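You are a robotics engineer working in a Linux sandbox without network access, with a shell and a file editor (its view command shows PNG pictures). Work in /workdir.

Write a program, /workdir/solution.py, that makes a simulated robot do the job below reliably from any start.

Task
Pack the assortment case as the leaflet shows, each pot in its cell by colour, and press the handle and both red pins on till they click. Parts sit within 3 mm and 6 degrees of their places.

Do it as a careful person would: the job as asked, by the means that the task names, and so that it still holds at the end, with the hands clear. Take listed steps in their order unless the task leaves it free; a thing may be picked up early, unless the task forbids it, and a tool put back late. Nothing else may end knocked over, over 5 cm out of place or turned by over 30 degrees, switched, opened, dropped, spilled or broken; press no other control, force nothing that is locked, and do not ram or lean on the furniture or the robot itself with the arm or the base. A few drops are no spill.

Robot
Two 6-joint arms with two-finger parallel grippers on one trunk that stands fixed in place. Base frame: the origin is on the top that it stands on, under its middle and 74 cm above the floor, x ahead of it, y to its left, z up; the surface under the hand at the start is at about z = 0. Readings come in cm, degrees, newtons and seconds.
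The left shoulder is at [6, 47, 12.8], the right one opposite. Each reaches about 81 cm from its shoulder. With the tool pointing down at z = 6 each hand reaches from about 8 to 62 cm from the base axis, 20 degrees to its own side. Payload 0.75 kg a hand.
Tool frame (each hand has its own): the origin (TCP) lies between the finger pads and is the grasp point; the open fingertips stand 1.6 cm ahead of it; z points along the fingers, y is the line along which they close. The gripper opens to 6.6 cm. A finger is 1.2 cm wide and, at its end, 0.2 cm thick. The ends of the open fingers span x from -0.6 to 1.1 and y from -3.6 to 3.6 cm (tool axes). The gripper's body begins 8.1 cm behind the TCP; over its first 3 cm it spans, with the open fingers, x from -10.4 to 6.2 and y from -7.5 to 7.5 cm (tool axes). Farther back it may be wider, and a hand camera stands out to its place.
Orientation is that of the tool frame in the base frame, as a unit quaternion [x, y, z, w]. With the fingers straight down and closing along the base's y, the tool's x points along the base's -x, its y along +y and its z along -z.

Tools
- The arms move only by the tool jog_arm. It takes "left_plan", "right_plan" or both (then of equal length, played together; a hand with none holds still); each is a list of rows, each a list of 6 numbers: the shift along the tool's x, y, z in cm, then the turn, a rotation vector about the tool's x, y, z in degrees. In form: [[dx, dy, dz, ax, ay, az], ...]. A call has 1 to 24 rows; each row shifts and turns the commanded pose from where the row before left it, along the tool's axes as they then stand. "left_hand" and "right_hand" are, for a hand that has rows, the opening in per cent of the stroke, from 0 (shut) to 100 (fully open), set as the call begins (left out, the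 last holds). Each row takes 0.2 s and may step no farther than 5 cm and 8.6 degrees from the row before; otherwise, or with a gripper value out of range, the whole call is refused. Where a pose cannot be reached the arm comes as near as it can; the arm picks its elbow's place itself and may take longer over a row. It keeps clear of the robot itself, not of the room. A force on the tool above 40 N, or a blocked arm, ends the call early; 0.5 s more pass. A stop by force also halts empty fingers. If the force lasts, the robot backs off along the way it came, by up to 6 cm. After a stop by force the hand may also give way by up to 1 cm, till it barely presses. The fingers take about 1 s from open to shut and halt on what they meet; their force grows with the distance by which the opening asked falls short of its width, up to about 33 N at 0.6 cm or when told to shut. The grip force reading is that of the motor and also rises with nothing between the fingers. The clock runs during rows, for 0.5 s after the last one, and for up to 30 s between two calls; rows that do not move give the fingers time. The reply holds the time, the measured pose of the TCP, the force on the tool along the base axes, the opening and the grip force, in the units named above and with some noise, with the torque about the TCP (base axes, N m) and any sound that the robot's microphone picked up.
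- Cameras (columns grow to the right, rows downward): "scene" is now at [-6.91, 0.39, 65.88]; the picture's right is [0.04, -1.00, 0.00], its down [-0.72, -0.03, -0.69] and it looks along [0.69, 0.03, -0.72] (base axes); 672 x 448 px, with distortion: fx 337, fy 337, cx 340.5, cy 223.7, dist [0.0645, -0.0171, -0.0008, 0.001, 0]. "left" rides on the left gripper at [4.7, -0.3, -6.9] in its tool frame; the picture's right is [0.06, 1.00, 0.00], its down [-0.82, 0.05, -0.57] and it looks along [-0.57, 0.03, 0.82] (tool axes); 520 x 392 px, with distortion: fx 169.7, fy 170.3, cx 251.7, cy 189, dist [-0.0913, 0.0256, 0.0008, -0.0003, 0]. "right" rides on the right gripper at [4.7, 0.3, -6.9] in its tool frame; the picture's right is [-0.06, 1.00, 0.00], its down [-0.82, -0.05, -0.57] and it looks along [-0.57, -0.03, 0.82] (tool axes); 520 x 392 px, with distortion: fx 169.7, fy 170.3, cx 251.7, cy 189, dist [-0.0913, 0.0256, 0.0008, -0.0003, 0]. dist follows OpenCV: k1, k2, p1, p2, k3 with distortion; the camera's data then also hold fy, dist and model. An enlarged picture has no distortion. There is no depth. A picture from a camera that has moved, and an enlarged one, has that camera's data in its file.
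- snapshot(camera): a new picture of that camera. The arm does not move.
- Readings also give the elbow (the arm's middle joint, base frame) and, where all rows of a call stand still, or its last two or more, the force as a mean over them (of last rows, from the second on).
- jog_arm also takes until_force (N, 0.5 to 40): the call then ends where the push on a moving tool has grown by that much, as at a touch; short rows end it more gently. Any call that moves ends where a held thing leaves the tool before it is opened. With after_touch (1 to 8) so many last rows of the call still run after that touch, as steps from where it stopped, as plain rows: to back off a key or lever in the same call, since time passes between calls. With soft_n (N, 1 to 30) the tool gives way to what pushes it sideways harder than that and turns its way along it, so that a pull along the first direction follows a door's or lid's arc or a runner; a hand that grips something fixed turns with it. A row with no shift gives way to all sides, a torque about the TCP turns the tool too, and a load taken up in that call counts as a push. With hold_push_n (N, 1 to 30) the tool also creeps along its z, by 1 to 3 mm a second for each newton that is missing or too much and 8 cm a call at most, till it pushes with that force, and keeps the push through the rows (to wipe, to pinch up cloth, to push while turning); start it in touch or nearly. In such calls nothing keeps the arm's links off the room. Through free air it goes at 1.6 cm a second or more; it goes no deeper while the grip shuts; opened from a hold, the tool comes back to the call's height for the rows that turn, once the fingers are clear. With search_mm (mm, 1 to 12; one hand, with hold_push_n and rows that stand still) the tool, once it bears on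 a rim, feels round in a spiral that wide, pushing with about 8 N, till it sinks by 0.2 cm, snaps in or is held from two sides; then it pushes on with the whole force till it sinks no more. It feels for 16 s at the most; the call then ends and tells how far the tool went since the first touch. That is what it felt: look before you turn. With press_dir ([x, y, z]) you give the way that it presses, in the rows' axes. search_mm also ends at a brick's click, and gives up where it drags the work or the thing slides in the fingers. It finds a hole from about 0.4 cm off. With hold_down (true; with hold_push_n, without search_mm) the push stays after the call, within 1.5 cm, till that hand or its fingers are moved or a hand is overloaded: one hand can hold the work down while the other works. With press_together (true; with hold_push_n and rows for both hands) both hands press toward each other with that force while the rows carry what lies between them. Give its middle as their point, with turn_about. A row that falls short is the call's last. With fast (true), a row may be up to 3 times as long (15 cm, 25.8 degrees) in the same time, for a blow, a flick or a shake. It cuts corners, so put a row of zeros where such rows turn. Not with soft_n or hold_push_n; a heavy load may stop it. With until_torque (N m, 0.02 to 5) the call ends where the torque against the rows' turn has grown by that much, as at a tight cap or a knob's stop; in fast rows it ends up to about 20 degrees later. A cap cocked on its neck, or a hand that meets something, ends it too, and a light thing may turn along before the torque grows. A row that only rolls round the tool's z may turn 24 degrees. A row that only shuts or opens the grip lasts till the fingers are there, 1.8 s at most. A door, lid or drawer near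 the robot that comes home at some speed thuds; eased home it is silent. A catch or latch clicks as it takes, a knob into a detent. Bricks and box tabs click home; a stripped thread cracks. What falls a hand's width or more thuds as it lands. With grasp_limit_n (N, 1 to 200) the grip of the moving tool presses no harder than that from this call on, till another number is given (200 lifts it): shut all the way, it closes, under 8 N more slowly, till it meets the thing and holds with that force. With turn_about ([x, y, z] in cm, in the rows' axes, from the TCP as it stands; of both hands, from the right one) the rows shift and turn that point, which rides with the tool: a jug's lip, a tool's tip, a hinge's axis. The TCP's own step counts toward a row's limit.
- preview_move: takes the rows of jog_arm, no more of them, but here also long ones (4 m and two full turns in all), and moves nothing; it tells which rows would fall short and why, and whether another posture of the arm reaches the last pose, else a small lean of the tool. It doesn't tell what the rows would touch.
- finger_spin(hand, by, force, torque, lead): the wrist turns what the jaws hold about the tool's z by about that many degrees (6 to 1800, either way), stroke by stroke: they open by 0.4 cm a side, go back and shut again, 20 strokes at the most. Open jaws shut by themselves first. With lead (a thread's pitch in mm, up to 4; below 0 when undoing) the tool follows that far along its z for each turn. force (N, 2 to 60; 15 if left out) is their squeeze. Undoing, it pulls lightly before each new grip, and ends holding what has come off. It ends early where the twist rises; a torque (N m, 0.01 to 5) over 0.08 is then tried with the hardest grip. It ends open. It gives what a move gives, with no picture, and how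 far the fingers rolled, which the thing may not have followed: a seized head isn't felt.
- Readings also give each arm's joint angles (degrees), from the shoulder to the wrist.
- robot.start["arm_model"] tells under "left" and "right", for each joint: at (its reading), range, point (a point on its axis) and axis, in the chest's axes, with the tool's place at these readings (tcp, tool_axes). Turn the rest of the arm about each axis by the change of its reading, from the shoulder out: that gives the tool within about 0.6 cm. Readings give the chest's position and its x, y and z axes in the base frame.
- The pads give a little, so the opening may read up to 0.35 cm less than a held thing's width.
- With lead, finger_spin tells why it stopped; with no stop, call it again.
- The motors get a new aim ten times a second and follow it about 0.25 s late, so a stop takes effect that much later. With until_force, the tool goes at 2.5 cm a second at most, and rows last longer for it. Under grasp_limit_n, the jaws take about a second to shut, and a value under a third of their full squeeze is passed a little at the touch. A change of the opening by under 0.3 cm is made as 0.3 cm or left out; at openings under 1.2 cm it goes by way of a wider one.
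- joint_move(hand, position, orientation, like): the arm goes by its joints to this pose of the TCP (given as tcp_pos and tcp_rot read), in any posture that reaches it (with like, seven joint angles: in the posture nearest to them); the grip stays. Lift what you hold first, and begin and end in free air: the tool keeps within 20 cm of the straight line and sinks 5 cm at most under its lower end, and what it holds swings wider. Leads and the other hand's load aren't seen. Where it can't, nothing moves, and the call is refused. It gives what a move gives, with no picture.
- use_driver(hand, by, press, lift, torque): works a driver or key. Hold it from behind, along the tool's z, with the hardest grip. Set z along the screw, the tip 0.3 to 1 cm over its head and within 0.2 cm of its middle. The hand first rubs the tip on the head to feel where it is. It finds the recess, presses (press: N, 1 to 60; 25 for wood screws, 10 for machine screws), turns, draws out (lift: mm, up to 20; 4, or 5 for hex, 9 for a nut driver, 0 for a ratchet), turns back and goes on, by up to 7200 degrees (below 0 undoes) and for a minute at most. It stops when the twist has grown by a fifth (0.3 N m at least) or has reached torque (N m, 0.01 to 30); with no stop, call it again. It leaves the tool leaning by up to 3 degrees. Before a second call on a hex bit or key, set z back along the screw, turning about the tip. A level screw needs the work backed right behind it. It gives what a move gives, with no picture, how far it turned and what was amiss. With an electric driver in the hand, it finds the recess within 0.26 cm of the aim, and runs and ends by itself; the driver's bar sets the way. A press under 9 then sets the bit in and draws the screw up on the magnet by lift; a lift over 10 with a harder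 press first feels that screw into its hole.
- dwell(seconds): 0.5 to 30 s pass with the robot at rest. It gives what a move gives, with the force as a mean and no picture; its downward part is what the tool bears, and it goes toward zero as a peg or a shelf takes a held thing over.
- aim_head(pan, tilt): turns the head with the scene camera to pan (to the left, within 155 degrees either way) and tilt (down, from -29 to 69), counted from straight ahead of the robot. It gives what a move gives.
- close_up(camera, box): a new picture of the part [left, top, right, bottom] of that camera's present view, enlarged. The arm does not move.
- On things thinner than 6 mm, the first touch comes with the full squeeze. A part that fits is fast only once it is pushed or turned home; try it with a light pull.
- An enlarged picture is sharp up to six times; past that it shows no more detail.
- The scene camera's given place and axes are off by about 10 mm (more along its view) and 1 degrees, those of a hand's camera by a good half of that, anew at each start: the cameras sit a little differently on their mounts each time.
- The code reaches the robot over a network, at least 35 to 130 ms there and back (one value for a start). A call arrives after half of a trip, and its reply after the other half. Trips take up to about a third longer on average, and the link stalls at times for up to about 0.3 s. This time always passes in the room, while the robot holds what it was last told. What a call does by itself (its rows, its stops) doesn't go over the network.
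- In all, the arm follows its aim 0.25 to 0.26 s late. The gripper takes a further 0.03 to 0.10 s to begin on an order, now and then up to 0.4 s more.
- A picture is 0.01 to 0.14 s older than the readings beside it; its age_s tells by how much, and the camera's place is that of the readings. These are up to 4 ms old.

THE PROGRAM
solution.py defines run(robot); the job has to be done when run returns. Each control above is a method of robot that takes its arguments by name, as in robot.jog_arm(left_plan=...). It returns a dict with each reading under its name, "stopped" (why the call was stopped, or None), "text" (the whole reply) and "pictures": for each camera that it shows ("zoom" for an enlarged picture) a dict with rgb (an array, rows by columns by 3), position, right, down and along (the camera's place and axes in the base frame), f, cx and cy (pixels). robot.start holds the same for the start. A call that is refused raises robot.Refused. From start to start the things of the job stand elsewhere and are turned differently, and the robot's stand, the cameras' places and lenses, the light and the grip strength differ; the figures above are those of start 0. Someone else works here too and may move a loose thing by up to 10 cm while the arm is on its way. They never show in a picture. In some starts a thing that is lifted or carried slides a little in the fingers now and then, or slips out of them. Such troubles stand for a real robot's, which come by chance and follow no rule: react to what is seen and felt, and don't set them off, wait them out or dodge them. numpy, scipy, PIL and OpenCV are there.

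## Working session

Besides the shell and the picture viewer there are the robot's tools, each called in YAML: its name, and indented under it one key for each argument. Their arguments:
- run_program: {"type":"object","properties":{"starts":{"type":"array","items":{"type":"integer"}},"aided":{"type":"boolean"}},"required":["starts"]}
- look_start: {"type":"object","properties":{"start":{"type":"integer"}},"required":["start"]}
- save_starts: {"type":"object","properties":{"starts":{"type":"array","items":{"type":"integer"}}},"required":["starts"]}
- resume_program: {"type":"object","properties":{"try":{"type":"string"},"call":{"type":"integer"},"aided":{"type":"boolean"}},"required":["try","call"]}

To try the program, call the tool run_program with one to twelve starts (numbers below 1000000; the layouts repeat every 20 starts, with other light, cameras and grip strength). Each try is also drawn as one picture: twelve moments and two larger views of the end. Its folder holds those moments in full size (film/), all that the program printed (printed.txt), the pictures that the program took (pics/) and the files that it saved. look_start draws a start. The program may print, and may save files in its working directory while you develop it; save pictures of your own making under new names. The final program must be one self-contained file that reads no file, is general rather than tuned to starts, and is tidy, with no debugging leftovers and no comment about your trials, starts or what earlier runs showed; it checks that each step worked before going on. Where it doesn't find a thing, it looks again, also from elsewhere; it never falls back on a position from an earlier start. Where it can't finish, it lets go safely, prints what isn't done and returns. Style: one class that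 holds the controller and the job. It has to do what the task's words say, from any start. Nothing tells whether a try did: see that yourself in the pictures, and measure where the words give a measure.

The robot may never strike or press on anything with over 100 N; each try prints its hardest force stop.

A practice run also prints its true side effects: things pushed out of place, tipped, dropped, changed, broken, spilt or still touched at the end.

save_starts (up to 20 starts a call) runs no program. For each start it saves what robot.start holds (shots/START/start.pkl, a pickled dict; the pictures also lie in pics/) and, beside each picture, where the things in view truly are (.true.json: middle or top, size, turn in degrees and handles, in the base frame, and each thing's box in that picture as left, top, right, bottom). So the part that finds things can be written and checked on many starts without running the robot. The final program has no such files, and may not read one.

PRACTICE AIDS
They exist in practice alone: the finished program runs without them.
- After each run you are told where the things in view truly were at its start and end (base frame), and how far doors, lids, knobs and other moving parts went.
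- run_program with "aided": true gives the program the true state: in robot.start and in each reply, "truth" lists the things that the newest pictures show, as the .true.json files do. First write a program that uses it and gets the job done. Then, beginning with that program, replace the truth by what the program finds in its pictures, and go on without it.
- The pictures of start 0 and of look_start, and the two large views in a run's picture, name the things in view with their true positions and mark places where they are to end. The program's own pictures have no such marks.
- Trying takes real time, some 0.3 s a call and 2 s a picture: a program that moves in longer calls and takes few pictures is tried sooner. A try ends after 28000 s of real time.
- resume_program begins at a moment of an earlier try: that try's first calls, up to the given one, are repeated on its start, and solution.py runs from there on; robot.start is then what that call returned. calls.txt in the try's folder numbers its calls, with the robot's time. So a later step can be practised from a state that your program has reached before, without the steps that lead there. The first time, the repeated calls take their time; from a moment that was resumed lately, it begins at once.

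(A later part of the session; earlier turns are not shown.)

```bash
cd /workdir; ls; ls src dev runs; wc -l src/* dev/*.py; cat build.sh; cat src/10_head.py src/15_kit.py
```

```text
build.sh
dev
pics
runs
shots
solution.py
src
start0
dev:
__pycache__
b1.py
base.py
e1.py
e2.py
geom.py
hooks.py
lag.py
m.py
mont.py
n1.py
n2.py
off.py
packer.py
rough.py
t1.py
t2.py
t3.py
t4.py
t5.py
t6.py
t7.py
t8.py
vis.py

runs:
002_start0
003_start0
004_start0
005_start1
006_start3
007_start0
008_start1
008_start14
008_start2
008_start3
008_start5
008_start7
008_start8
008_start9

src:
10_head.py
15_kit.py
20_arm.py
30_vision.py
40_look.py
50_plan.py
60_hands.py
   133 src/10_head.py
   112 src/15_kit.py
   171 src/20_arm.py
   247 src/30_vision.py
   135 src/40_look.py
   101 src/50_plan.py
    65 src/60_hands.py
    31 dev/b1.py
    77 dev/base.py
    28 dev/e1.py
    12 dev/e2.py
   115 dev/geom.py
    67 dev/hooks.py
    16 dev/lag.py
     9 dev/m.py
    11 dev/mont.py
    18 dev/n1.py
    38 dev/n2.py
    43 dev/off.py
   964 dev/packer.py
    33 dev/rough.py
    13 dev/t1.py
    31 dev/t2.py
    35 dev/t3.py
    24 dev/t4.py
    26 dev/t5.py
    25 dev/t6.py
    35 dev/t7.py
    10 dev/t8.py
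    24 dev/vis.py
  2649 total
#!/bin/bash
# build.sh final | build.sh <dev file with run()>
cd /workdir
cat src/[1-8]*.py > dev/packer.py
if [ "$1" = final ]; then cat src/[1-9]*.py > solution.py; else cat dev/packer.py dev/hooks.py dev/$1.py > solution.py; fi
python3 -c "import ast;ast.parse(open('/workdir/solution.py').read())" && wc -l solution.py
"""Packs the assortment case: dividers, pots, handle, lid and locking pins.

Lengths are in cm.  Poses are 4x4 matrices in the kit frame, whose origin lies on the table
under the middle of the case, with x toward the leaflet, y to the left and z up.  The program
keeps a model of the kit and of both arms, and fits its edges to every picture that it takes.
"""
import itertools
from collections import namedtuple

import cv2
import numpy as np
from scipy.linalg import block_diag
from scipy.spatial.transform import Rotation

X, Y, Z = np.eye(3)
HANDS = ("left", "right")
SIDES = (-1, 1)


def turn(vector):
    return cv2.Rodrigues(np.asarray(vector, float))[0]


def about(axis, degrees):
    return turn(np.asarray(axis, float) * np.radians(degrees))


def pose(position=(0, 0, 0), rotation=None):
    T = np.eye(4)
    T[:3, 3] = position
    if rotation is not None:
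        T[:3, :3] = rotation
    return T


def inverse(T):
    return pose(-T[:3, :3].T @ T[:3, 3], T[:3, :3].T)


def carry(T, points):
    return np.asarray(points, float) @ T[:3, :3].T + T[:3, 3]


def raised(T, height):
    return pose(height * Z) @ T


def nudge(twist):
    return pose(twist[:3], turn(twist[3:]))


def gap(A, B):
    """The shift and turn, in A's axes, that lead from pose A to pose B."""
    D = inverse(A) @ B
    return np.r_[D[:3, 3], Rotation.from_matrix(D[:3, :3]).as_rotvec()]


def apart(A, B):
    """How far two poses lie apart, in cm and in degrees."""
    twist = gap(A, B)
    return np.linalg.norm(twist[:3]), np.degrees(np.linalg.norm(twist[3:]))


def unit(v):
    v = np.asarray(v, float)
    return v / np.maximum(np.linalg.norm(v, axis=-1, keepdims=True), 1e-12)


def spread(shift, degrees):
    """A square root of a pose's covariance, from standard deviations along and about its axes."""
    return np.diag(np.r_[np.ones(3) * shift, np.radians(np.ones(3) * degrees)])


def widen(root, more):
    return np.linalg.cholesky(root @ root.T + more @ more.T)


def hinge(axis, angle, length):
    """Poses that turn about y or z by the given angles and then step along the new z."""
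    T = np.zeros(np.shape(angle) + (4, 4)) + np.eye(4)
    i, j = (2, 0) if axis == 1 else (0, 1)
    T[..., i, i] = T[..., j, j] = np.cos(angle)
    T[..., j, i], T[..., i, j] = np.sin(angle), -np.sin(angle)
    T[..., :3, 3] = length * T[..., :3, 2]
    return T


def box(xs, ys, zs, material, rounding=0.0):
    corners = list(itertools.product(sorted(xs), sorted(ys), sorted(zs)))
    return "block", np.array(corners, float), material, rounding


def rod(x, y, zs, radius, material, rounding=0.0):
    return "rod", np.array([x, y, *zs, radius], float), material, rounding


def wedge(first, second, side, material):
    """A block between two sections (z, least x, most x, inner y, outer y) of a finger."""
    corners = [(s[i], side * s[j], s[0]) for i in (1, 2) for j in (3, 4) for s in (first, second)]
    return "block", np.array(corners, float), material, 0.0


# Typical colours.  "blind" stands for surfaces whose outline or look is not known well.
COLOURS = {
    "table": (165, 170, 168), "board": (195, 152, 100), "rack": (112, 80, 54),
    "case": (108, 114, 122), "hole": (30, 32, 36), "white": (215, 212, 200),
    "black": (34, 35, 36), "glass": (150, 165, 168), "jar": (85, 85, 80),
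    "red": (200, 45, 40), "yellow": (215, 170, 30), "green": (40, 125, 75), "blue": (35, 90, 175),
    "blind": (60, 60, 60),
}
MATERIALS = list(COLOURS)
PALETTE = np.array(list(COLOURS.values()), float)
GLASS, BLIND = MATERIALS.index("glass"), MATERIALS.index("blind")
CAPS = ("red", "yellow", "green", "blue")
# Turns a step in log colour into brightness and two hue parts; brightness counts for less.
HUE = np.array([[0.14, 0.14, 0.14], [0.707, 0.0, -0.707], [-0.408, 0.816, -0.408]]).T

# The arm.  Joints: waist, shoulder, elbow, forearm roll, wrist bend, tool roll.
JOINT_AXES = (2, 1, 1, 2, 1, 2)
JOINT_LIMITS = np.radians([(-150, -50, 20, -125, 18, -168), (150, 78, 155, 125, 121, 168)])
STIFFNESS = np.degrees([0.6, 4.6, 3.7, 0.3, 1.0, 0.15])   # N m per radian
FRICTION = np.radians([0.25, 0.55, 0.35, 0.2, 0.1, 0.25])  # how far a moving joint trails its command
# Unknowns of an arm's true pose: base, joint offsets, flex per N m, tool, and a part that is local.
ARM_DOUBT = np.r_[1.8, 1.8, 0.4, np.radians([0.5, 0.5, 1.5]), np.radians([1, 1, 1, 2.5, 2.5, 2.5]),
                  np.radians([0.001, 0.08, 0.12, 0.6, 0.6, 0.001]), 0.2, 0.2, 0.2, np.radians([0.5] * 3),
                  np.radians([0.1, 0.12, 0.12, 0.2, 0.2, 0.2])]
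DOWN = np.diag([-1.0, 1.0, -1.0])
FULL_OPENING = 6.6
PAD = np.array([0.27, 0.0, 0.8])  # the middle of the fingers' gripping faces, in the tool frame
FINGER = np.array([(1.5, -0.22, 0.78, 0.0, 0.17), (-2.0, -1.6, 1.4, 0.25, 1.8),
                   (-5.0, -3.0, 2.7, 0.35, 2.8), (-8.1, -2.9, 2.2, 0.0, 3.1)])
HAND_BODY = [box((-3, 6.2), (-7.5, 7.5), (-11.8, -8.1), "blind"), box((-10.4, -3), (-3, 3), (-14.5, -8.1), "blind"),
             box((-3.2, 3.2), (-3.2, 3.2), (-22, -11.8), "blind")]

# The kit.  Long parts have their length along their own y, and every part has its foot at z = 0.
FLOOR, CELL = 1.15, 4.9
BOARD = [box((-7.2, 18.8), (-36, 36), (0, 0.9), "board"), box((14.9, 16.7), (15.25, 35.75), (0.9, 2), "rack"),
         box((0.4, 11.2), (19, 30), (0.9, 2), "rack"), box((-0.8, 16.4), (-32.9, -16.1), (0.9, 1.8), "rack"),
         box((-5.8, -3.6), (-28.75, -20.25), (0.9, 3), "rack")]
CASE = [box((-5.1, 5.1), (-10, 10), (0.9, FLOOR), "case")]
for s in SIDES:
    BOARD += [box((t * 3.9, t * 6.1), (s * 10.2, s * 11), (0.9, 1.5), "rack", 0.08) for t in SIDES]
    BOARD += [box((-6.1, -5.3), (s * 8.8, s * 10.2), (0.9, 1.5), "rack", 0.08)]
    CASE += [box((s * 5.2, s * 4.92), (-10.1, 10.1), (0.9, 3.9), "case", 0.1),
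             box((-5.2, 5.2), (s * 10.1, s * 9.82), (0.9, 3.9), "case", 0.1),
             box((-1.3, 1.3), (s * 10.1, s * 12.5), (0.9, 3.3), "case"), rod(0, s * 11.4, (3.28, 3.305), 0.33, "hole")]
    CASE += [box((t * 0.3, t * 0.45), (s * 9.82, s * 9.42), (1, 3.6), "case") for t in SIDES]
    CASE += [box((s * 4.92, s * 4.52), (y + t * 0.3, y + t * 0.45), (1, 3.6), "case")
             for t in SIDES for y in (-CELL, 0, CELL)]
ACROSS = about(Z, 90)
POCKETS = [pose((x, y, 1.1)) for x in (1.4, 7.8, 14.2) for y in (-18.3, -24.5, -30.7)]

Grasp = namedtuple("Grasp", "pose width cost")
Kind = namedtuple("Kind", "solids colour turns grasps homes rests")


def grasps(closing, points, pitches, width, cost=0.0):
    """Tool poses on a part: the pads at each point, closing along x or z, pitched about that line."""
    square = ACROSS @ DOWN if closing is X else np.column_stack([-Y, Z, -X])
    return [Grasp(pose(point, about(closing, pitch) @ square @ about(Z, flip)) @ pose(-PAD), width,
                  cost + 0.1 * abs(point[1])) for point in points for pitch in pitches for flip in (0, 180)]


def divider(length, notches, solid, notched, offsets, homes):
    ends = [-length / 2] + [y + s * 0.24 for y in notches for s in SIDES] + [length / 2]
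    solids = [box((-0.15, 0.15), (ends[0], ends[-1]), solid, "white")]
    solids += [box((-0.15, 0.15), ys, notched, "white") for ys in zip(ends[::2], ends[1::2])]
    upright = grasps(X, [(0, y, 1.95) for y in offsets], range(-36, 37, 12), 0.3)
    return Kind(solids, "white", 2, upright, homes, [pose(0.15 * Z, about(Y, 90))])


def pot(colour):
    solids = [rod(0, 0, (3.7, 5), 1.65, colour, 0.06), rod(0, 0, (0, 3.7), 1.5, "jar")]
    holds = grasps(X, [(0, 0, 4.35)], (0, 10, 20, 30, 40, 50, 60), 3.3)
    return Kind(solids, colour, 24, holds, POCKETS, [pose(), pose(1.55 * Z, about(Y, 88)), pose(5 * Z, DOWN)])


KINDS = {
    "long divider": divider(19.5, (-CELL, 0, CELL), (0, 1.2), (1.2, 2.4), (0, 2.45), [pose((15.8, 25.5, 1.1))]),
    "short divider": divider(9.7, (0,), (1.2, 2.4), (0, 1.2), (2, 3),
                             [pose((5.8, y, 1.1), ACROSS) for y in (20.5, 24.5, 28.5)]),
    **{f"{colour} pot": pot(colour) for colour in CAPS},
    "handle": Kind(
        [box((-0.8, 0.8), (-4.5, 4.5), (2.2, 3.6), "black", 0.25)] + [
            rod(0, s * 3.6, (0, 2.2), 0.78, "black") for s in SIDES], "black", 2,
        grasps(X, [(0, 0, 2.9)], range(0, 41, 10), 1.6),
        [pose((-4.2, 24.5, 0.9))], [pose(), pose(0.8 * Z, about(Y, 90)), pose(3.6 * Z, DOWN)]),
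    "lid": Kind(
        [box((-5.55, 5.55), (-10.45, 10.45), (0, 3.6), "glass", 0.1)] + [solid for s in SIDES for solid in (
            rod(0, s * 3.6, (3.6, 4.5), 0.4, "case", 0.06), box((-1.3, 1.3), (s * 10.45, s * 12.5), (0, 0.5), "glass"))],
        "glass", 2, grasps(X, [(0, 0, 6.5)], range(0, 41, 10), 1.6), [pose((12.8, 0, 0.9))], [pose()]),
    "pin": Kind(
        [rod(0, 0, (2.35, 6.4), 0.6, "red", 0.15), rod(0, 0, (1.9, 2.35), 0.75, "red"), rod(0, 0, (0, 1.9), 0.3, "red")],
        "red", 24, grasps(X, [(0, 0, 5.3)], range(0, 51, 10), 1.2),
        [pose((-4.7, y, 1.2)) for y in (-21.7, -27.3)], [pose(0.65 * Z, about(Y, 90))]),
}


class Trouble(Exception):
    """A step did not go as it should."""


class Packer:
    """The controller of both arms, and the packing job."""

    def __init__(self, robot):
        self.robot, self.random = robot, np.random.default_rng(0)
        self.frames, self.shapes, self.doubt, self.parts, self.lenses = {}, {}, {}, {}, {}
        self.shoulder, self.lengths, self.q, self.opening = {}, {}, {}, {}
        self.errors = {hand: np.zeros(30) for hand in HANDS}
        self.error_doubt = {hand: np.diag(ARM_DOUBT ** 2) for hand in HANDS}
        self.last_seen = {hand: np.zeros(6) for hand in HANDS}
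        self.lag = {hand: np.tile([0.0, 0.55, 1.0], (6, 1)) for hand in HANDS}
        self.lag_doubt = {hand: np.array([np.diag([0.4 * f, 0.2, 0.3]) ** 2 for f in FRICTION]) for hand in HANDS}
        self.held = dict.fromkeys(HANDS)
        self.place("base", pose())
        self.place("table", pose(), None, [box((-100, 100), (-200, 200), (-5, 0), "table")])
        for hand in HANDS:
            self.build_arm(hand)
        self.note(robot.start)
        self.command = {hand: self.resting_command(hand) for hand in HANDS}
        self.in_step = dict.fromkeys(HANDS, False)
        for camera, view in robot.start["pictures"].items():
            self.lenses[camera] = view["f"], np.array([view["cx"], view["cy"]]), np.array(view["rgb"].shape[1::-1])
        self.mount = {hand: inverse(self.where(hand)) @ self.camera_pose(robot.start["pictures"][hand]) for hand in HANDS}
        for hand in HANDS:
            self.place(f"{hand} camera", self.mount[hand], hand, [box((-1, 1), (-1, 1), (-2, 0.2), "blind")])

    def build_arm(self, hand):
        model = self.robot.start["arm_model"][hand]
        points = np.array([model["point"][k] for k in (1, 3, 5)] + [model["tcp"]])
        upper, fore, tool = np.linalg.norm(np.diff(points, axis=0), axis=1)
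        self.lengths[hand] = 0, upper, fore, 0, 0, tool
        self.shoulder[hand] = points[0] + self.robot.start["chest position"][2] * Z
        self.place(f"{hand} stand", pose(self.shoulder[hand] * (1, 1, 0)), "base",
                   [rod(0, 0, (0, 3), 13, "blind"), rod(0, 0, (3, 18), 8.5, "blind")])
        self.place(f"{hand} upper arm", pose(), None, [rod(-2, 0, (-upper, 3), 6, "blind")])
        self.place(f"{hand} forearm", pose(), None, [rod(0, 0, (-fore, 2), 3.8, "blind")])
        self.place(hand, pose(), None, HAND_BODY)
        for side in SIDES:
            self.place(f"{hand} finger {side}", pose(), hand, [
                wedge(FINGER[0], FINGER[1], side, "black"),
                wedge((-1.7, -1.5, 1.4, 0.15, 2.0), (-3.8, -2.6, 2.2, 0.3, 3.6), side, "blind"),
                wedge((-3.8, -2.6, 2.2, 0.3, 3.6), (-8.1, -3.0, 2.4, 0.3, 3.8), side, "blind")])
```

```bash
cd /workdir; cat src/20_arm.py src/30_vision.py
```

```text
    # ------------------------------------------------------------------ kinematics

    def chain(self, hand, q):
        """The frame after each joint, in the base frame, for one row or many rows of joint angles."""
        frames = [pose(self.shoulder[hand])]
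        for joint, (axis, length) in enumerate(zip(JOINT_AXES, self.lengths[hand])):
            frames.append(frames[-1] @ hinge(axis, q[..., joint], length))
        return frames[1:]

    def solve(self, hand, T):
        """The joint angles, elbow up and wrist bent forward, for tool poses in the base frame."""
        _, upper, fore, _, _, tool = self.lengths[hand]
        x, y, z = np.moveaxis(T[..., :3, 3] - tool * T[..., :3, 2] - self.shoulder[hand], -1, 0)
        bend = np.arccos(np.clip((x * x + y * y + z * z - upper ** 2 - fore ** 2) / (2 * upper * fore), -1, 1))
        lean = np.arctan2(np.hypot(x, y), z) - np.arctan2(fore * np.sin(bend), upper + fore * np.cos(bend))
        W = np.swapaxes(hinge(2, np.arctan2(y, x), 0) @ hinge(1, lean + bend, 0), -1, -2) @ T
        return np.stack([np.arctan2(y, x), lean, bend, np.arctan2(W[..., 1, 2], W[..., 0, 2]),
                         np.arccos(np.clip(W[..., 2, 2], -1, 1)), np.arctan2(W[..., 2, 1], -W[..., 2, 0])], -1)

    def torques(self, hand, q, force=None):
        """The joint torques that carry the arm's weight or, given a force, make the pads exert it."""
        frames = self.chain(hand, q)
        elbow, wrist, tool = (frames[k][..., :3, 3] for k in (1, 2, 5))
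        loads = [(2, elbow, 8.3 * Z), (3, wrist, 6.4 * Z), (6, (wrist + tool) / 2, 8.3 * Z)]
        if force is not None:
            loads = [(6, tool + frames[5][..., :3, :3] @ PAD, force)]
        result = np.zeros(np.shape(q))
        for joint, pivot in enumerate([self.shoulder[hand]] * 2 + [elbow] + [wrist] * 3):
            for carriers, point, push in loads:
                if joint < carriers:
                    moment = np.cross(point - pivot, push) / 100
                    result[..., joint] += (moment * frames[joint][..., :3, JOINT_AXES[joint]]).sum(-1)
        return result

    def nearness(self, hand, q):
        """How much of the error seen in the hand's last picture still holds at other joint angles."""
        return np.exp(-np.linalg.norm(q - self.last_seen[hand], axis=-1, keepdims=True) / 0.8)

    def joint_error(self, hand, q, errors):
        return errors[6:12] + errors[12:18] * self.torques(hand, q) + errors[24:] * self.nearness(hand, q)

    def true_chain(self, hand, q, errors=None):
        """Where the elbow, wrist and tool truly are in the kit frame when the joints read q."""
        errors = self.errors[hand] if errors is None else errors
        base = self.where("base") @ nudge(errors[:6])
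        frames = self.chain(hand, q + self.joint_error(hand, q, errors))
        return base @ frames[1], base @ frames[2], base @ frames[5] @ nudge(errors[18:24])

    def joints_for(self, hand, T):
        """The joint readings at which the tool truly has the given poses."""
        errors = self.errors[hand]
        base = self.where("base") @ nudge(errors[:6])
        q = true = self.solve(hand, inverse(base) @ np.asarray(T) @ inverse(nudge(errors[18:24])))
        for _ in range(2):
            q = true - self.joint_error(hand, q, errors)
        return q

    def expect(self, hand):
        """How the tool's pose depends on the arm's unknowns, and the covariance that they give it."""
        q, errors, doubt = self.q[hand], self.errors[hand], self.error_doubt[hand]
        fade = np.r_[np.ones(24), np.full(6, self.nearness(hand, q)[0])]
        errors *= fade
        doubt *= np.outer(fade, fade)
        doubt += np.diag((1 - fade ** 2) * ARM_DOUBT ** 2)
        self.last_seen[hand], T = q, self.where(hand)
        slopes = np.array([gap(T, self.true_chain(hand, q, errors + 1e-5 * e)[2]) for e in np.eye(30)]).T / 1e-5
        return slopes, slopes @ doubt @ slopes.T + spread(0.01, 0.03) ** 2

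    def learn(self, hand, slopes, before, after, twist):
        """Kalman update of the arm's unknowns from a picture that moved the tool by a twist."""
        gain = self.error_doubt[hand] @ slopes.T @ np.linalg.inv(before)
        self.errors[hand] += gain @ twist
        self.error_doubt[hand] -= gain @ (before - after) @ gain.T
        self.draw_arm(hand)

    def draw_arm(self, hand):
        for name, T in zip((f"{hand} upper arm", f"{hand} forearm", hand), self.true_chain(hand, self.q[hand])):
            self.place(name, T)
        for side in SIDES:
            self.place(f"{hand} finger {side}", pose(side * self.opening[hand] / 2 * Y), hand)

    # ------------------------------------------------------------------ motion

    def note(self, reply):
        """Takes in the readings of a reply."""
        self.reply = reply
        for hand in HANDS:
            T = pose(reply[f"{hand}_tcp_pos"], Rotation.from_quat(reply[f"{hand}_tcp_rot"]).as_matrix())
            self.q[hand], self.opening[hand] = self.solve(hand, T), reply[f"{hand}_grip_width"]
            self.draw_arm(hand)

    def lag_terms(self, hand, q, way):
        """A joint trails its command by a constant, by its sag under load and by its friction."""
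        return np.stack([np.ones(np.shape(q)), self.torques(hand, q) / STIFFNESS, way * FRICTION], -1)

    def send(self, hand, commands, **options):
        """Plays rows of commanded joint angles.  Returns whether they ran without a stop."""
        poses = [self.command[hand]]
        for T in self.chain(hand, np.array(commands))[5]:
            start, (far, angle) = poses[-1], apart(poses[-1], T)
            count = int(max(far / 4.8, angle / 8.4)) + 1
            poses += [start @ nudge(gap(start, T) * (k + 1) / count) for k in range(count)]
        rows = [(gap(A, B) * np.r_[1, 1, 1, np.degrees([1, 1, 1])]).tolist() for A, B in zip(poses, poses[1:])]
        for first in range(0, len(rows), 24):
            self.note(self.robot.jog_arm(**{f"{hand}_plan": rows[first:first + 24]}, **options))
            if self.reply["stopped"]:
                self.command[hand], self.in_step[hand] = self.resting_command(hand), False
                return False
        self.command[hand] = poses[-1]
        return True

    def resting_command(self, hand):
        q = self.q[hand]
        return self.chain(hand, q + (self.lag_terms(hand, q, np.zeros(6)) * self.lag[hand]).sum(-1))[5]

    def get_in_step(self, hand):
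        """Gives the arm an absolute command, so that later rows start from a known one."""
        T = self.resting_command(hand)
        base_rotation = Rotation.from_matrix(T[:3, :3]).as_quat()
        try:
            self.note(self.robot.joint_move(hand=hand, position=T[:3, 3].tolist(), orientation=base_rotation.tolist(),
                                            like=list(self.reply[f"{hand}_joint angles"])))
            self.command[hand], self.in_step[hand] = T, True
        except self.robot.Refused:
            pass

    def follow(self, hand, path, free=True, **options):
        """Leads the joints along a path, ahead by their lag, which is learnt from moves in free air."""
        path = np.vstack([path, path[-1]])
        held, way, ways = self.q[hand], np.zeros(6), []
        for q in path:
            moves = np.abs(q - held) > 0.2 * FRICTION
            way, held = np.where(moves, np.sign(q - held), way), np.where(moves, q, held)
            ways.append(way)
        terms = self.lag_terms(hand, path, np.array(ways))
        commands = path + (terms * self.lag[hand]).sum(-1)
        travel = np.minimum(np.linalg.norm(path[-1] - self.q[hand]), 1)
        done = self.send(hand, commands, **options)
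        for joint in np.flatnonzero(way) if done and free else ():
            doubt, term = self.lag_doubt[hand][joint], terms[-1, joint]
            doubt[0, 0] += FRICTION[joint] ** 2 * (0.01 + 0.04 * travel)
            gain = doubt @ term / (term @ doubt @ term + (0.2 * FRICTION[joint]) ** 2)
            self.lag[hand][joint] += gain * np.clip(path[-1, joint] - self.q[hand][joint], -0.02, 0.02)
            doubt -= np.outer(gain, term @ doubt)
        return done

    @staticmethod
    def eased(steps):
        """Shares of a way, in about that many rows, that start and end gently."""
        t = np.linspace(0, 1, int(steps * 1.5) + 3)[1:]
        return t * t * (3 - 2 * t)

    def glide(self, hand, T, pace=1.0, **options):
        """Moves the tool in a straight line, at about pace cm a row."""
        start = self.where(hand)
        far, angle = apart(start, T)
        poses = [start @ nudge(gap(start, T) * share) for share in self.eased(max(far, angle / 3) / pace)]
        return self.follow(hand, self.joints_for(hand, poses), **options)

    def settle(self, hand, T, tolerance=0.05):
        """Corrects the joints till the tool is within a tolerance of a pose."""
        for _ in range(8):
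            far, angle = apart(self.where(hand), T)
            if far < tolerance and angle < 5 * tolerance:
                return
            self.follow(hand, [self.joints_for(hand, T)])
            tolerance *= 1.08

    def grip(self, hand, opening):
        share = float(np.clip(opening / FULL_OPENING, 0, 1))
        self.note(self.robot.jog_arm(**{f"{hand}_plan": [[0.0] * 6], f"{hand}_hand": 100 * share}))

    # ------------------------------------------------------------------ the world model

    def place(self, name, T, parent=None, solids=None):
        """Puts a named frame at a pose in its parent, and gives it a shape if solids are named."""
        self.frames[name] = (parent, T)
        if solids is not None:
            self.shapes[name] = self.prepare(solids)

    def where(self, name):
        parent, T = self.frames[name]
        return T if parent is None else self.where(parent) @ T

    def rides_on(self, name, other):
        return name is not None and (name == other or self.rides_on(self.frames[name][0], other))

    @staticmethod
    def prepare(solids):
        """Works out the faces of blocks and rods and a dense set of points along their edges."""
        solids = sorted(solids, key=lambda solid: solid[0])
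        planes, rods, edges, hull = [], [], [], []

        def add(points, along, first, second, length):
            n = len(points)
            stretch = len(edges) * 32 + (np.arange(n) * np.ceil(length / 4) // n)
            if material != "blind" and length < 100:
                parts = [np.broadcast_to(v, (n, 3)) for v in (points, along, first, second)]
                edges.append(np.column_stack(parts + [np.full(n, rounding), np.full(n, index),
                                                      stretch, np.full(n, length / n)]))

        for index, (kind, size, material, rounding) in enumerate(solids):
            if kind == "block":
                cube, faces = size.reshape(2, 2, 2, 3), {}
                for axis, side in itertools.product(range(3), range(2)):
                    a, b, c, d = np.take(cube, side, axis).reshape(4, 3)
                    normal, middle = unit(np.cross(d - a, c - b)), (a + b + c + d) / 4
                    normal = normal * np.sign(normal @ (middle - size.mean(0)))
                    faces[axis, side] = np.r_[normal, normal @ middle]
                planes.append(list(faces.values()))
                for (i, j), s, t in itertools.product(((0, 1), (0, 2), (1, 2)), range(2), range(2)):
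                    a, b = np.take(np.take(cube, t, j), s, i)
                    length = np.linalg.norm(b - a)
                    n = int(min(length, 100) / 0.08) + 1
                    points = a + np.outer((np.arange(n) + 0.5) / n, b - a)
                    add(points, unit(b - a), faces[i, s][:3], faces[j, t][:3], length)
                hull += list(size)
            else:
                x, y, low, high, radius = size
                rods.append(np.r_[size, material == "blind"])
                n = int(radius * 20) + 4
                for (z, side), quarter in itertools.product(((low, -1), (high, 1)), range(4)):
                    angle = (quarter + np.arange(n) / n) * np.pi / 2
                    out = np.column_stack([np.cos(angle), np.sin(angle), 0 * angle])
                    add([x, y, z] + radius * out, np.cross(Z, out), side * Z, out, radius * np.pi / 2)
                hull += list(box((x - radius, x + radius), (y - radius, y + radius), (low, high), "")[1])
        middle, half = (np.max(hull, 0) + np.min(hull, 0)) / 2, np.ptp(hull, axis=0) / 2
        return {"solids": solids, "planes": np.array(planes, np.float32).reshape(-1, 6, 4),
                "rods": np.array(rods).reshape(-1, 6), "edges": np.vstack(edges + [np.zeros((0, 16))]),
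                "materials": np.array([MATERIALS.index(solid[2]) for solid in solids]),
                "middle": middle, "half": half, "radius": np.linalg.norm(hull - middle, axis=1).max()}

    @staticmethod
    def pierce(shape, eye, rays):
        """Where rays enter each solid of a shape: distances (inf for a miss) and face normals."""
        rays = np.where(np.abs(rays) < 1e-9, 1e-9, rays)
        planes, rods = shape["planes"], shape["rods"]
        slope = planes[:, :, :3] @ rays.T.astype(np.float32)
        slope[slope == 0] = 1e-9
        cross = (planes[:, :, 3] - planes[:, :, :3] @ eye.astype(np.float32))[:, :, None] / slope
        entries = np.where(slope < 0, cross, -np.inf)
        enter, leave = entries.max(1), np.where(slope > 0, cross, np.inf).min(1)
        normals = np.take_along_axis(planes[:, :, :3], entries.argmax(1)[:, :, None], 1)
        offset = eye[:2] - rods[:, :2]
        a, b = (rays[:, :2] ** 2).sum(1), offset @ rays[:, :2].T
        room = b * b - a * ((offset ** 2).sum(1) - rods[:, 4] ** 2)[:, None]
        root = np.sqrt(np.maximum(room, 0))
        caps = (rods[:, 2:4, None] - eye[2]) / rays[:, 2]
        wall = (-b - root) / a
        radial = (offset[:, None] + wall[:, :, None] * rays[:, :2]) / rods[:, 4, None, None]
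        radial = np.concatenate([radial, 0 * wall[:, :, None]], 2)
        facing = np.where((wall > caps.min(1))[:, :, None], radial, -np.sign(rays[:, 2:]) * Z)
        enter = np.vstack([enter, np.maximum(wall, caps.min(1))])
        leave = np.vstack([leave, np.minimum((-b + root) / a, caps.max(1))])
        return np.where((enter < leave) & (enter > 0), enter, np.inf), np.vstack([normals, facing])

    def render(self, picture, pixels):
        """Casts rays through pixels: the solid each meets, its material and its expected colour."""
        C, n = self.where(picture["frame"]), len(pixels)
        rays = self.rays(picture, pixels)
        depth, tint = np.full(n, np.inf), np.full(n, np.inf)
        solid, material, up = np.full(n, -1), np.full(n, BLIND), np.zeros(n)
        for number, (name, shape) in enumerate(self.shapes.items()):
            T = self.where(name)
            toward = carry(T, shape["middle"]) - C[:3, 3]
            near = np.flatnonzero(toward @ toward - np.maximum(rays @ toward, 0) ** 2 < shape["radius"] ** 2)
            if not len(near):
                continue
            reach, normals = self.pierce(shape, carry(inverse(T), C[:3, 3]), rays[near] @ T[:3, :3])
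            clear = shape["materials"] == GLASS
            tint[near] = np.minimum(tint[near], reach[clear].min(0, initial=np.inf))
            reach[clear] = np.inf
            first, column = reach.argmin(0), np.arange(len(near))
            closer = reach[first, column] < depth[near]
            hit, first, column = near[closer], first[closer], column[closer]
            depth[hit], solid[hit] = reach[first, column], number * 1000 + first
            material[hit], up[hit] = shape["materials"][first], normals[first, column] @ T[2, :3]
        colour = PALETTE[material] * (0.6 + 0.4 * np.maximum(up, 0))[:, None]
        tinted = tint < depth
        colour[tinted] = 0.65 * colour[tinted] + 0.35 * PALETTE[GLASS]
        return solid, material, colour, tinted

    # ------------------------------------------------------------------ fitting the model to pictures

    def project(self, picture, points):
        p = carry(inverse(self.where(picture["frame"])), points)
        return p[..., :2] / np.maximum(p[..., 2:], 1e-3) * picture["f"] + picture["centre"]

    def rays(self, picture, pixels):
        flat = (np.atleast_2d(pixels) - picture["centre"]) / picture["f"]
        return unit(np.column_stack([flat, np.ones(len(flat))])) @ self.where(picture["frame"])[:3, :3].T

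    def outline(self, name, eye):
        """Edge points of a shape that face the eye: place, direction, solid, stretch and spacing."""
        shape, T = self.shapes[name], self.where(name)
        eye, E = carry(inverse(T), eye), shape["edges"]
        view = unit(E[:, :3] - eye)
        first, second = (E[:, 6:9] * view).sum(1) < 0, (E[:, 9:12] * view).sum(1) < 0
        corner, rim = E[:, 6:9] + E[:, 9:12], unit(np.cross(E[:, 3:6], view))
        out = np.where((first & second)[:, None], unit(corner), rim * np.sign((rim * corner).sum(1))[:, None])
        rows = [np.column_stack([E[:, :3] + E[:, 12:13] * (out - corner), E[:, 3:6], E[:, 13:]])[first | second]]
        for k, (x, y, low, high, radius, blind) in enumerate(shape["rods"]):
            distance, n = np.hypot(eye[0] - x, eye[1] - y), int((high - low) / 0.08)
            for side in (-1, 1) if distance > radius and n and not blind else ():
                angle = np.arctan2(eye[1] - y, eye[0] - x) + side * np.arccos(radius / distance)
                row = [x + radius * np.cos(angle), y + radius * np.sin(angle), low, 0, 0, 1,
                       len(shape["planes"]) + k, -4 * k - 2 + side, 0.08]
                rows.append(row + np.outer(np.arange(n) + 0.5, np.eye(9)[2] * (high - low) / n))
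        rows = np.vstack(rows)
        return carry(T, rows[:, :3]), rows[:, 3:6] @ T[:3, :3].T, rows[:, 6].astype(int), rows[:, 7], rows[:, 8]

    def probes(self, picture, names):
        """The model's edge points that the picture should show, with the colour step across each."""
        C, size = self.where(picture["frame"]), np.array(picture["rgb"].shape[1::-1])
        found = []
        for name in names:
            number = list(self.shapes).index(name)
            points, along, solid, stretch, spacing = self.outline(name, C[:3, 3])
            pixels = self.project(picture, points)
            run = (self.project(picture, points + 0.01 * along) - pixels) * 100
            pitch = np.clip(self.shapes[name]["radius"], 2.5, 6.0)
            keep = (np.arange(len(points)) * 0.618034 % 1 < np.linalg.norm(run, axis=1) * spacing / pitch)
            keep &= ((pixels > 4) & (pixels < size - 5)).all(1) & ((points - C[:3, 3]) @ C[:3, 2] > 2)
            found.append(np.column_stack([points, pixels, unit(run) @ [[0, 1], [-1, 0]], number * 1000 + solid,
                                          number * 1e6 + stretch, self.shapes[name]["materials"][solid]])[keep])
        F = np.vstack(found)
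        pixels, normals, own = F[:, 3:5], F[:, 5:7], F[:, 7].astype(int)
        solid, material, colour, tinted = (v.reshape(2, len(F), *v.shape[1:]) for v in self.render(
            picture, np.vstack([pixels - 1.2 * normals, pixels + 1.2 * normals])))
        step = (np.log(colour[1] + 12) - np.log(colour[0] + 12)) @ HUE
        seen = np.where(F[:, 9] == GLASS, tinted[0] != tinted[1], (solid == own).any(0))
        seen &= (material != BLIND).all(0) & (np.linalg.norm(step, axis=1) > 0.1)
        return {"points": F[seen, :3], "pixels": pixels[seen], "normals": normals[seen], "step": step[seen],
                "solid": own[seen], "stretch": F[seen, 8]}

    @staticmethod
    def edge_hits(picture, probes, reach):
        """The best few picture edges across each probe: their offsets in pixels and their worth."""
        normals, expected = probes["normals"], probes["step"]
        half = int(reach.max()) + 4
        line = probes["pixels"][:, None] + np.arange(-half, half + 1)[:, None] * normals[:, None]
        along = (normals @ [[0, 1], [-1, 0]])[:, None]
        profile = sum(cv2.remap(picture["rgb"], (line + k * along).astype(np.float32), None, cv2.INTER_LINEAR,
                                borderMode=cv2.BORDER_REPLICATE) for k in (-1.5, 0, 1.5)) / 3
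        profile = cv2.GaussianBlur(profile, (5, 1), 0.8)
        sharp = np.linalg.norm(profile[:, 3:-1] - profile[:, 1:-3], axis=2)
        step = (np.log(profile[:, 5:-1] + 12) - np.log(profile[:, 1:-5] + 12)) @ HUE
        agree = np.maximum((step * unit(expected)[:, None]).sum(2), 0)
        worth = (agree / (np.linalg.norm(step, axis=2) + 1e-6)) ** 2
        worth *= np.minimum(agree / (0.5 * np.linalg.norm(expected, axis=1))[:, None], 1) ** 2
        before, peak, after = sharp[:, :-2], sharp[:, 1:-1], sharp[:, 2:]
        offsets = np.arange(3 - half, half - 2) + np.clip(
            (after - before) / np.maximum(2 * (2 * peak - before - after), 1e-6), -0.5, 0.5)
        worth *= (peak >= before) & (peak > after) & (np.abs(offsets) < reach[:, None])
        best = np.argsort(-worth, 1)[:, :4]
        return np.take_along_axis(offsets, best, 1), np.take_along_axis(worth, best, 1)

    def sensitivity(self, picture, probes, free):
        """How far each probe moves across its edge, in pixels, per twist of each free frame."""
        C, points, normals = self.where(picture["frame"]), probes["points"], probes["normals"]
        p = carry(inverse(C), points)
        slope = np.column_stack([normals, -(normals * p[:, :2]).sum(1) / p[:, 2]]) * picture["f"] / p[:, 2:]
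        slope, columns = slope @ C[:3, :3].T, []
        for frame in free:
            T = self.where(frame)
            moves = np.array([self.rides_on(name, frame) for name in self.shapes], float)
            sign = moves[probes["solid"] // 1000] - self.rides_on(picture["frame"], frame)
            local = slope @ T[:3, :3] * sign[:, None]
            columns += [local, np.cross(carry(inverse(T), points), local)]
        return np.hstack(columns), picture["f"] / p[:, 2]

    def fit(self, pictures, names, free, tries=24):
        """Moves the free frames till the edges of the named shapes lie on those in the pictures.

        free maps each frame to a square root of its pose's covariance.  Returns these roots as they
        are afterwards, and for each shape the share and the count of its edge points that matched.
        """
        starts = {frame: self.frames[frame][1] for frame in free}
        root = block_diag(*free.values())
        state, identity = np.zeros(root.shape[1]), np.eye(root.shape[1])
        information, result = identity, {name: (0.0, 0) for name in names}
        for looseness, count in ((1.0, tries), (0.15, 4), (0.0, 1)):
            rows = []
            for picture in pictures:
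                probes = self.probes(picture, names)
                if len(probes["solid"]):
                    J, scale = self.sensitivity(picture, probes, free)
                    A = J @ root
                    reach = np.minimum(3 * looseness * np.linalg.norm(A, axis=1), 70) + 4
                    _, stretch, counts = np.unique(probes["stretch"], return_inverse=True, return_counts=True)
                    share = 1 / (1 + counts[stretch] * (0.15 + (0.02 * scale) ** 2))
                    rows.append((A, *self.edge_hits(picture, probes, reach), share, scale, probes["solid"]))
            if not rows:
                break
            A, offsets, worth, share, scale, solid = (np.concatenate(column) for column in zip(*rows))
            sway, blur = np.linalg.norm(A, axis=1) * looseness, np.hypot(0.8, 0.025 * scale)
            guesses = self.random.normal(size=(count, len(state))) * looseness
            guesses[0] = 0
            for heat in (0.5, 0.35, 0.25, 0.17, 0.11, 0.07, 0.04, 0.02, 0, 0):
                width = np.hypot(blur, heat * sway)
                miss = offsets - (guesses @ A.T)[:, :, None]
                belief = worth * np.exp(-0.5 * (miss / width[:, None]) ** 2)
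                total = belief.sum(2) + 1e-9
                weight = total / (total + 0.15) * share * (blur / width) ** 2 / 0.4
                matrices = identity + (A.T * weight[:, None]) @ A
                pull = (weight * (belief * miss).sum(2) / total) @ A - state - guesses
                guesses = guesses + np.linalg.solve(matrices, pull[:, :, None])[:, :, 0]
            best = np.argmax(np.log1p(total / 0.15) @ np.sqrt(share) - 0.5 * ((state + guesses) ** 2).sum(1))
            state, information = state + guesses[best], matrices[best]
            for frame, twist in zip(free, (root @ state).reshape(-1, 6)):
                self.frames[frame] = (self.frames[frame][0], starts[frame] @ nudge(twist))
            for name in names:
                matched = total[best][solid // 1000 == list(self.shapes).index(name)] > 0.2
                result[name] = (matched.mean() if len(matched) else 0.0, int(matched.sum()))
        after = root @ np.linalg.cholesky(np.linalg.inv(information))
        roots = {frame: np.linalg.qr(after[6 * k:6 * k + 6].T, "r").T for k, frame in enumerate(free)}
        return roots, result
```

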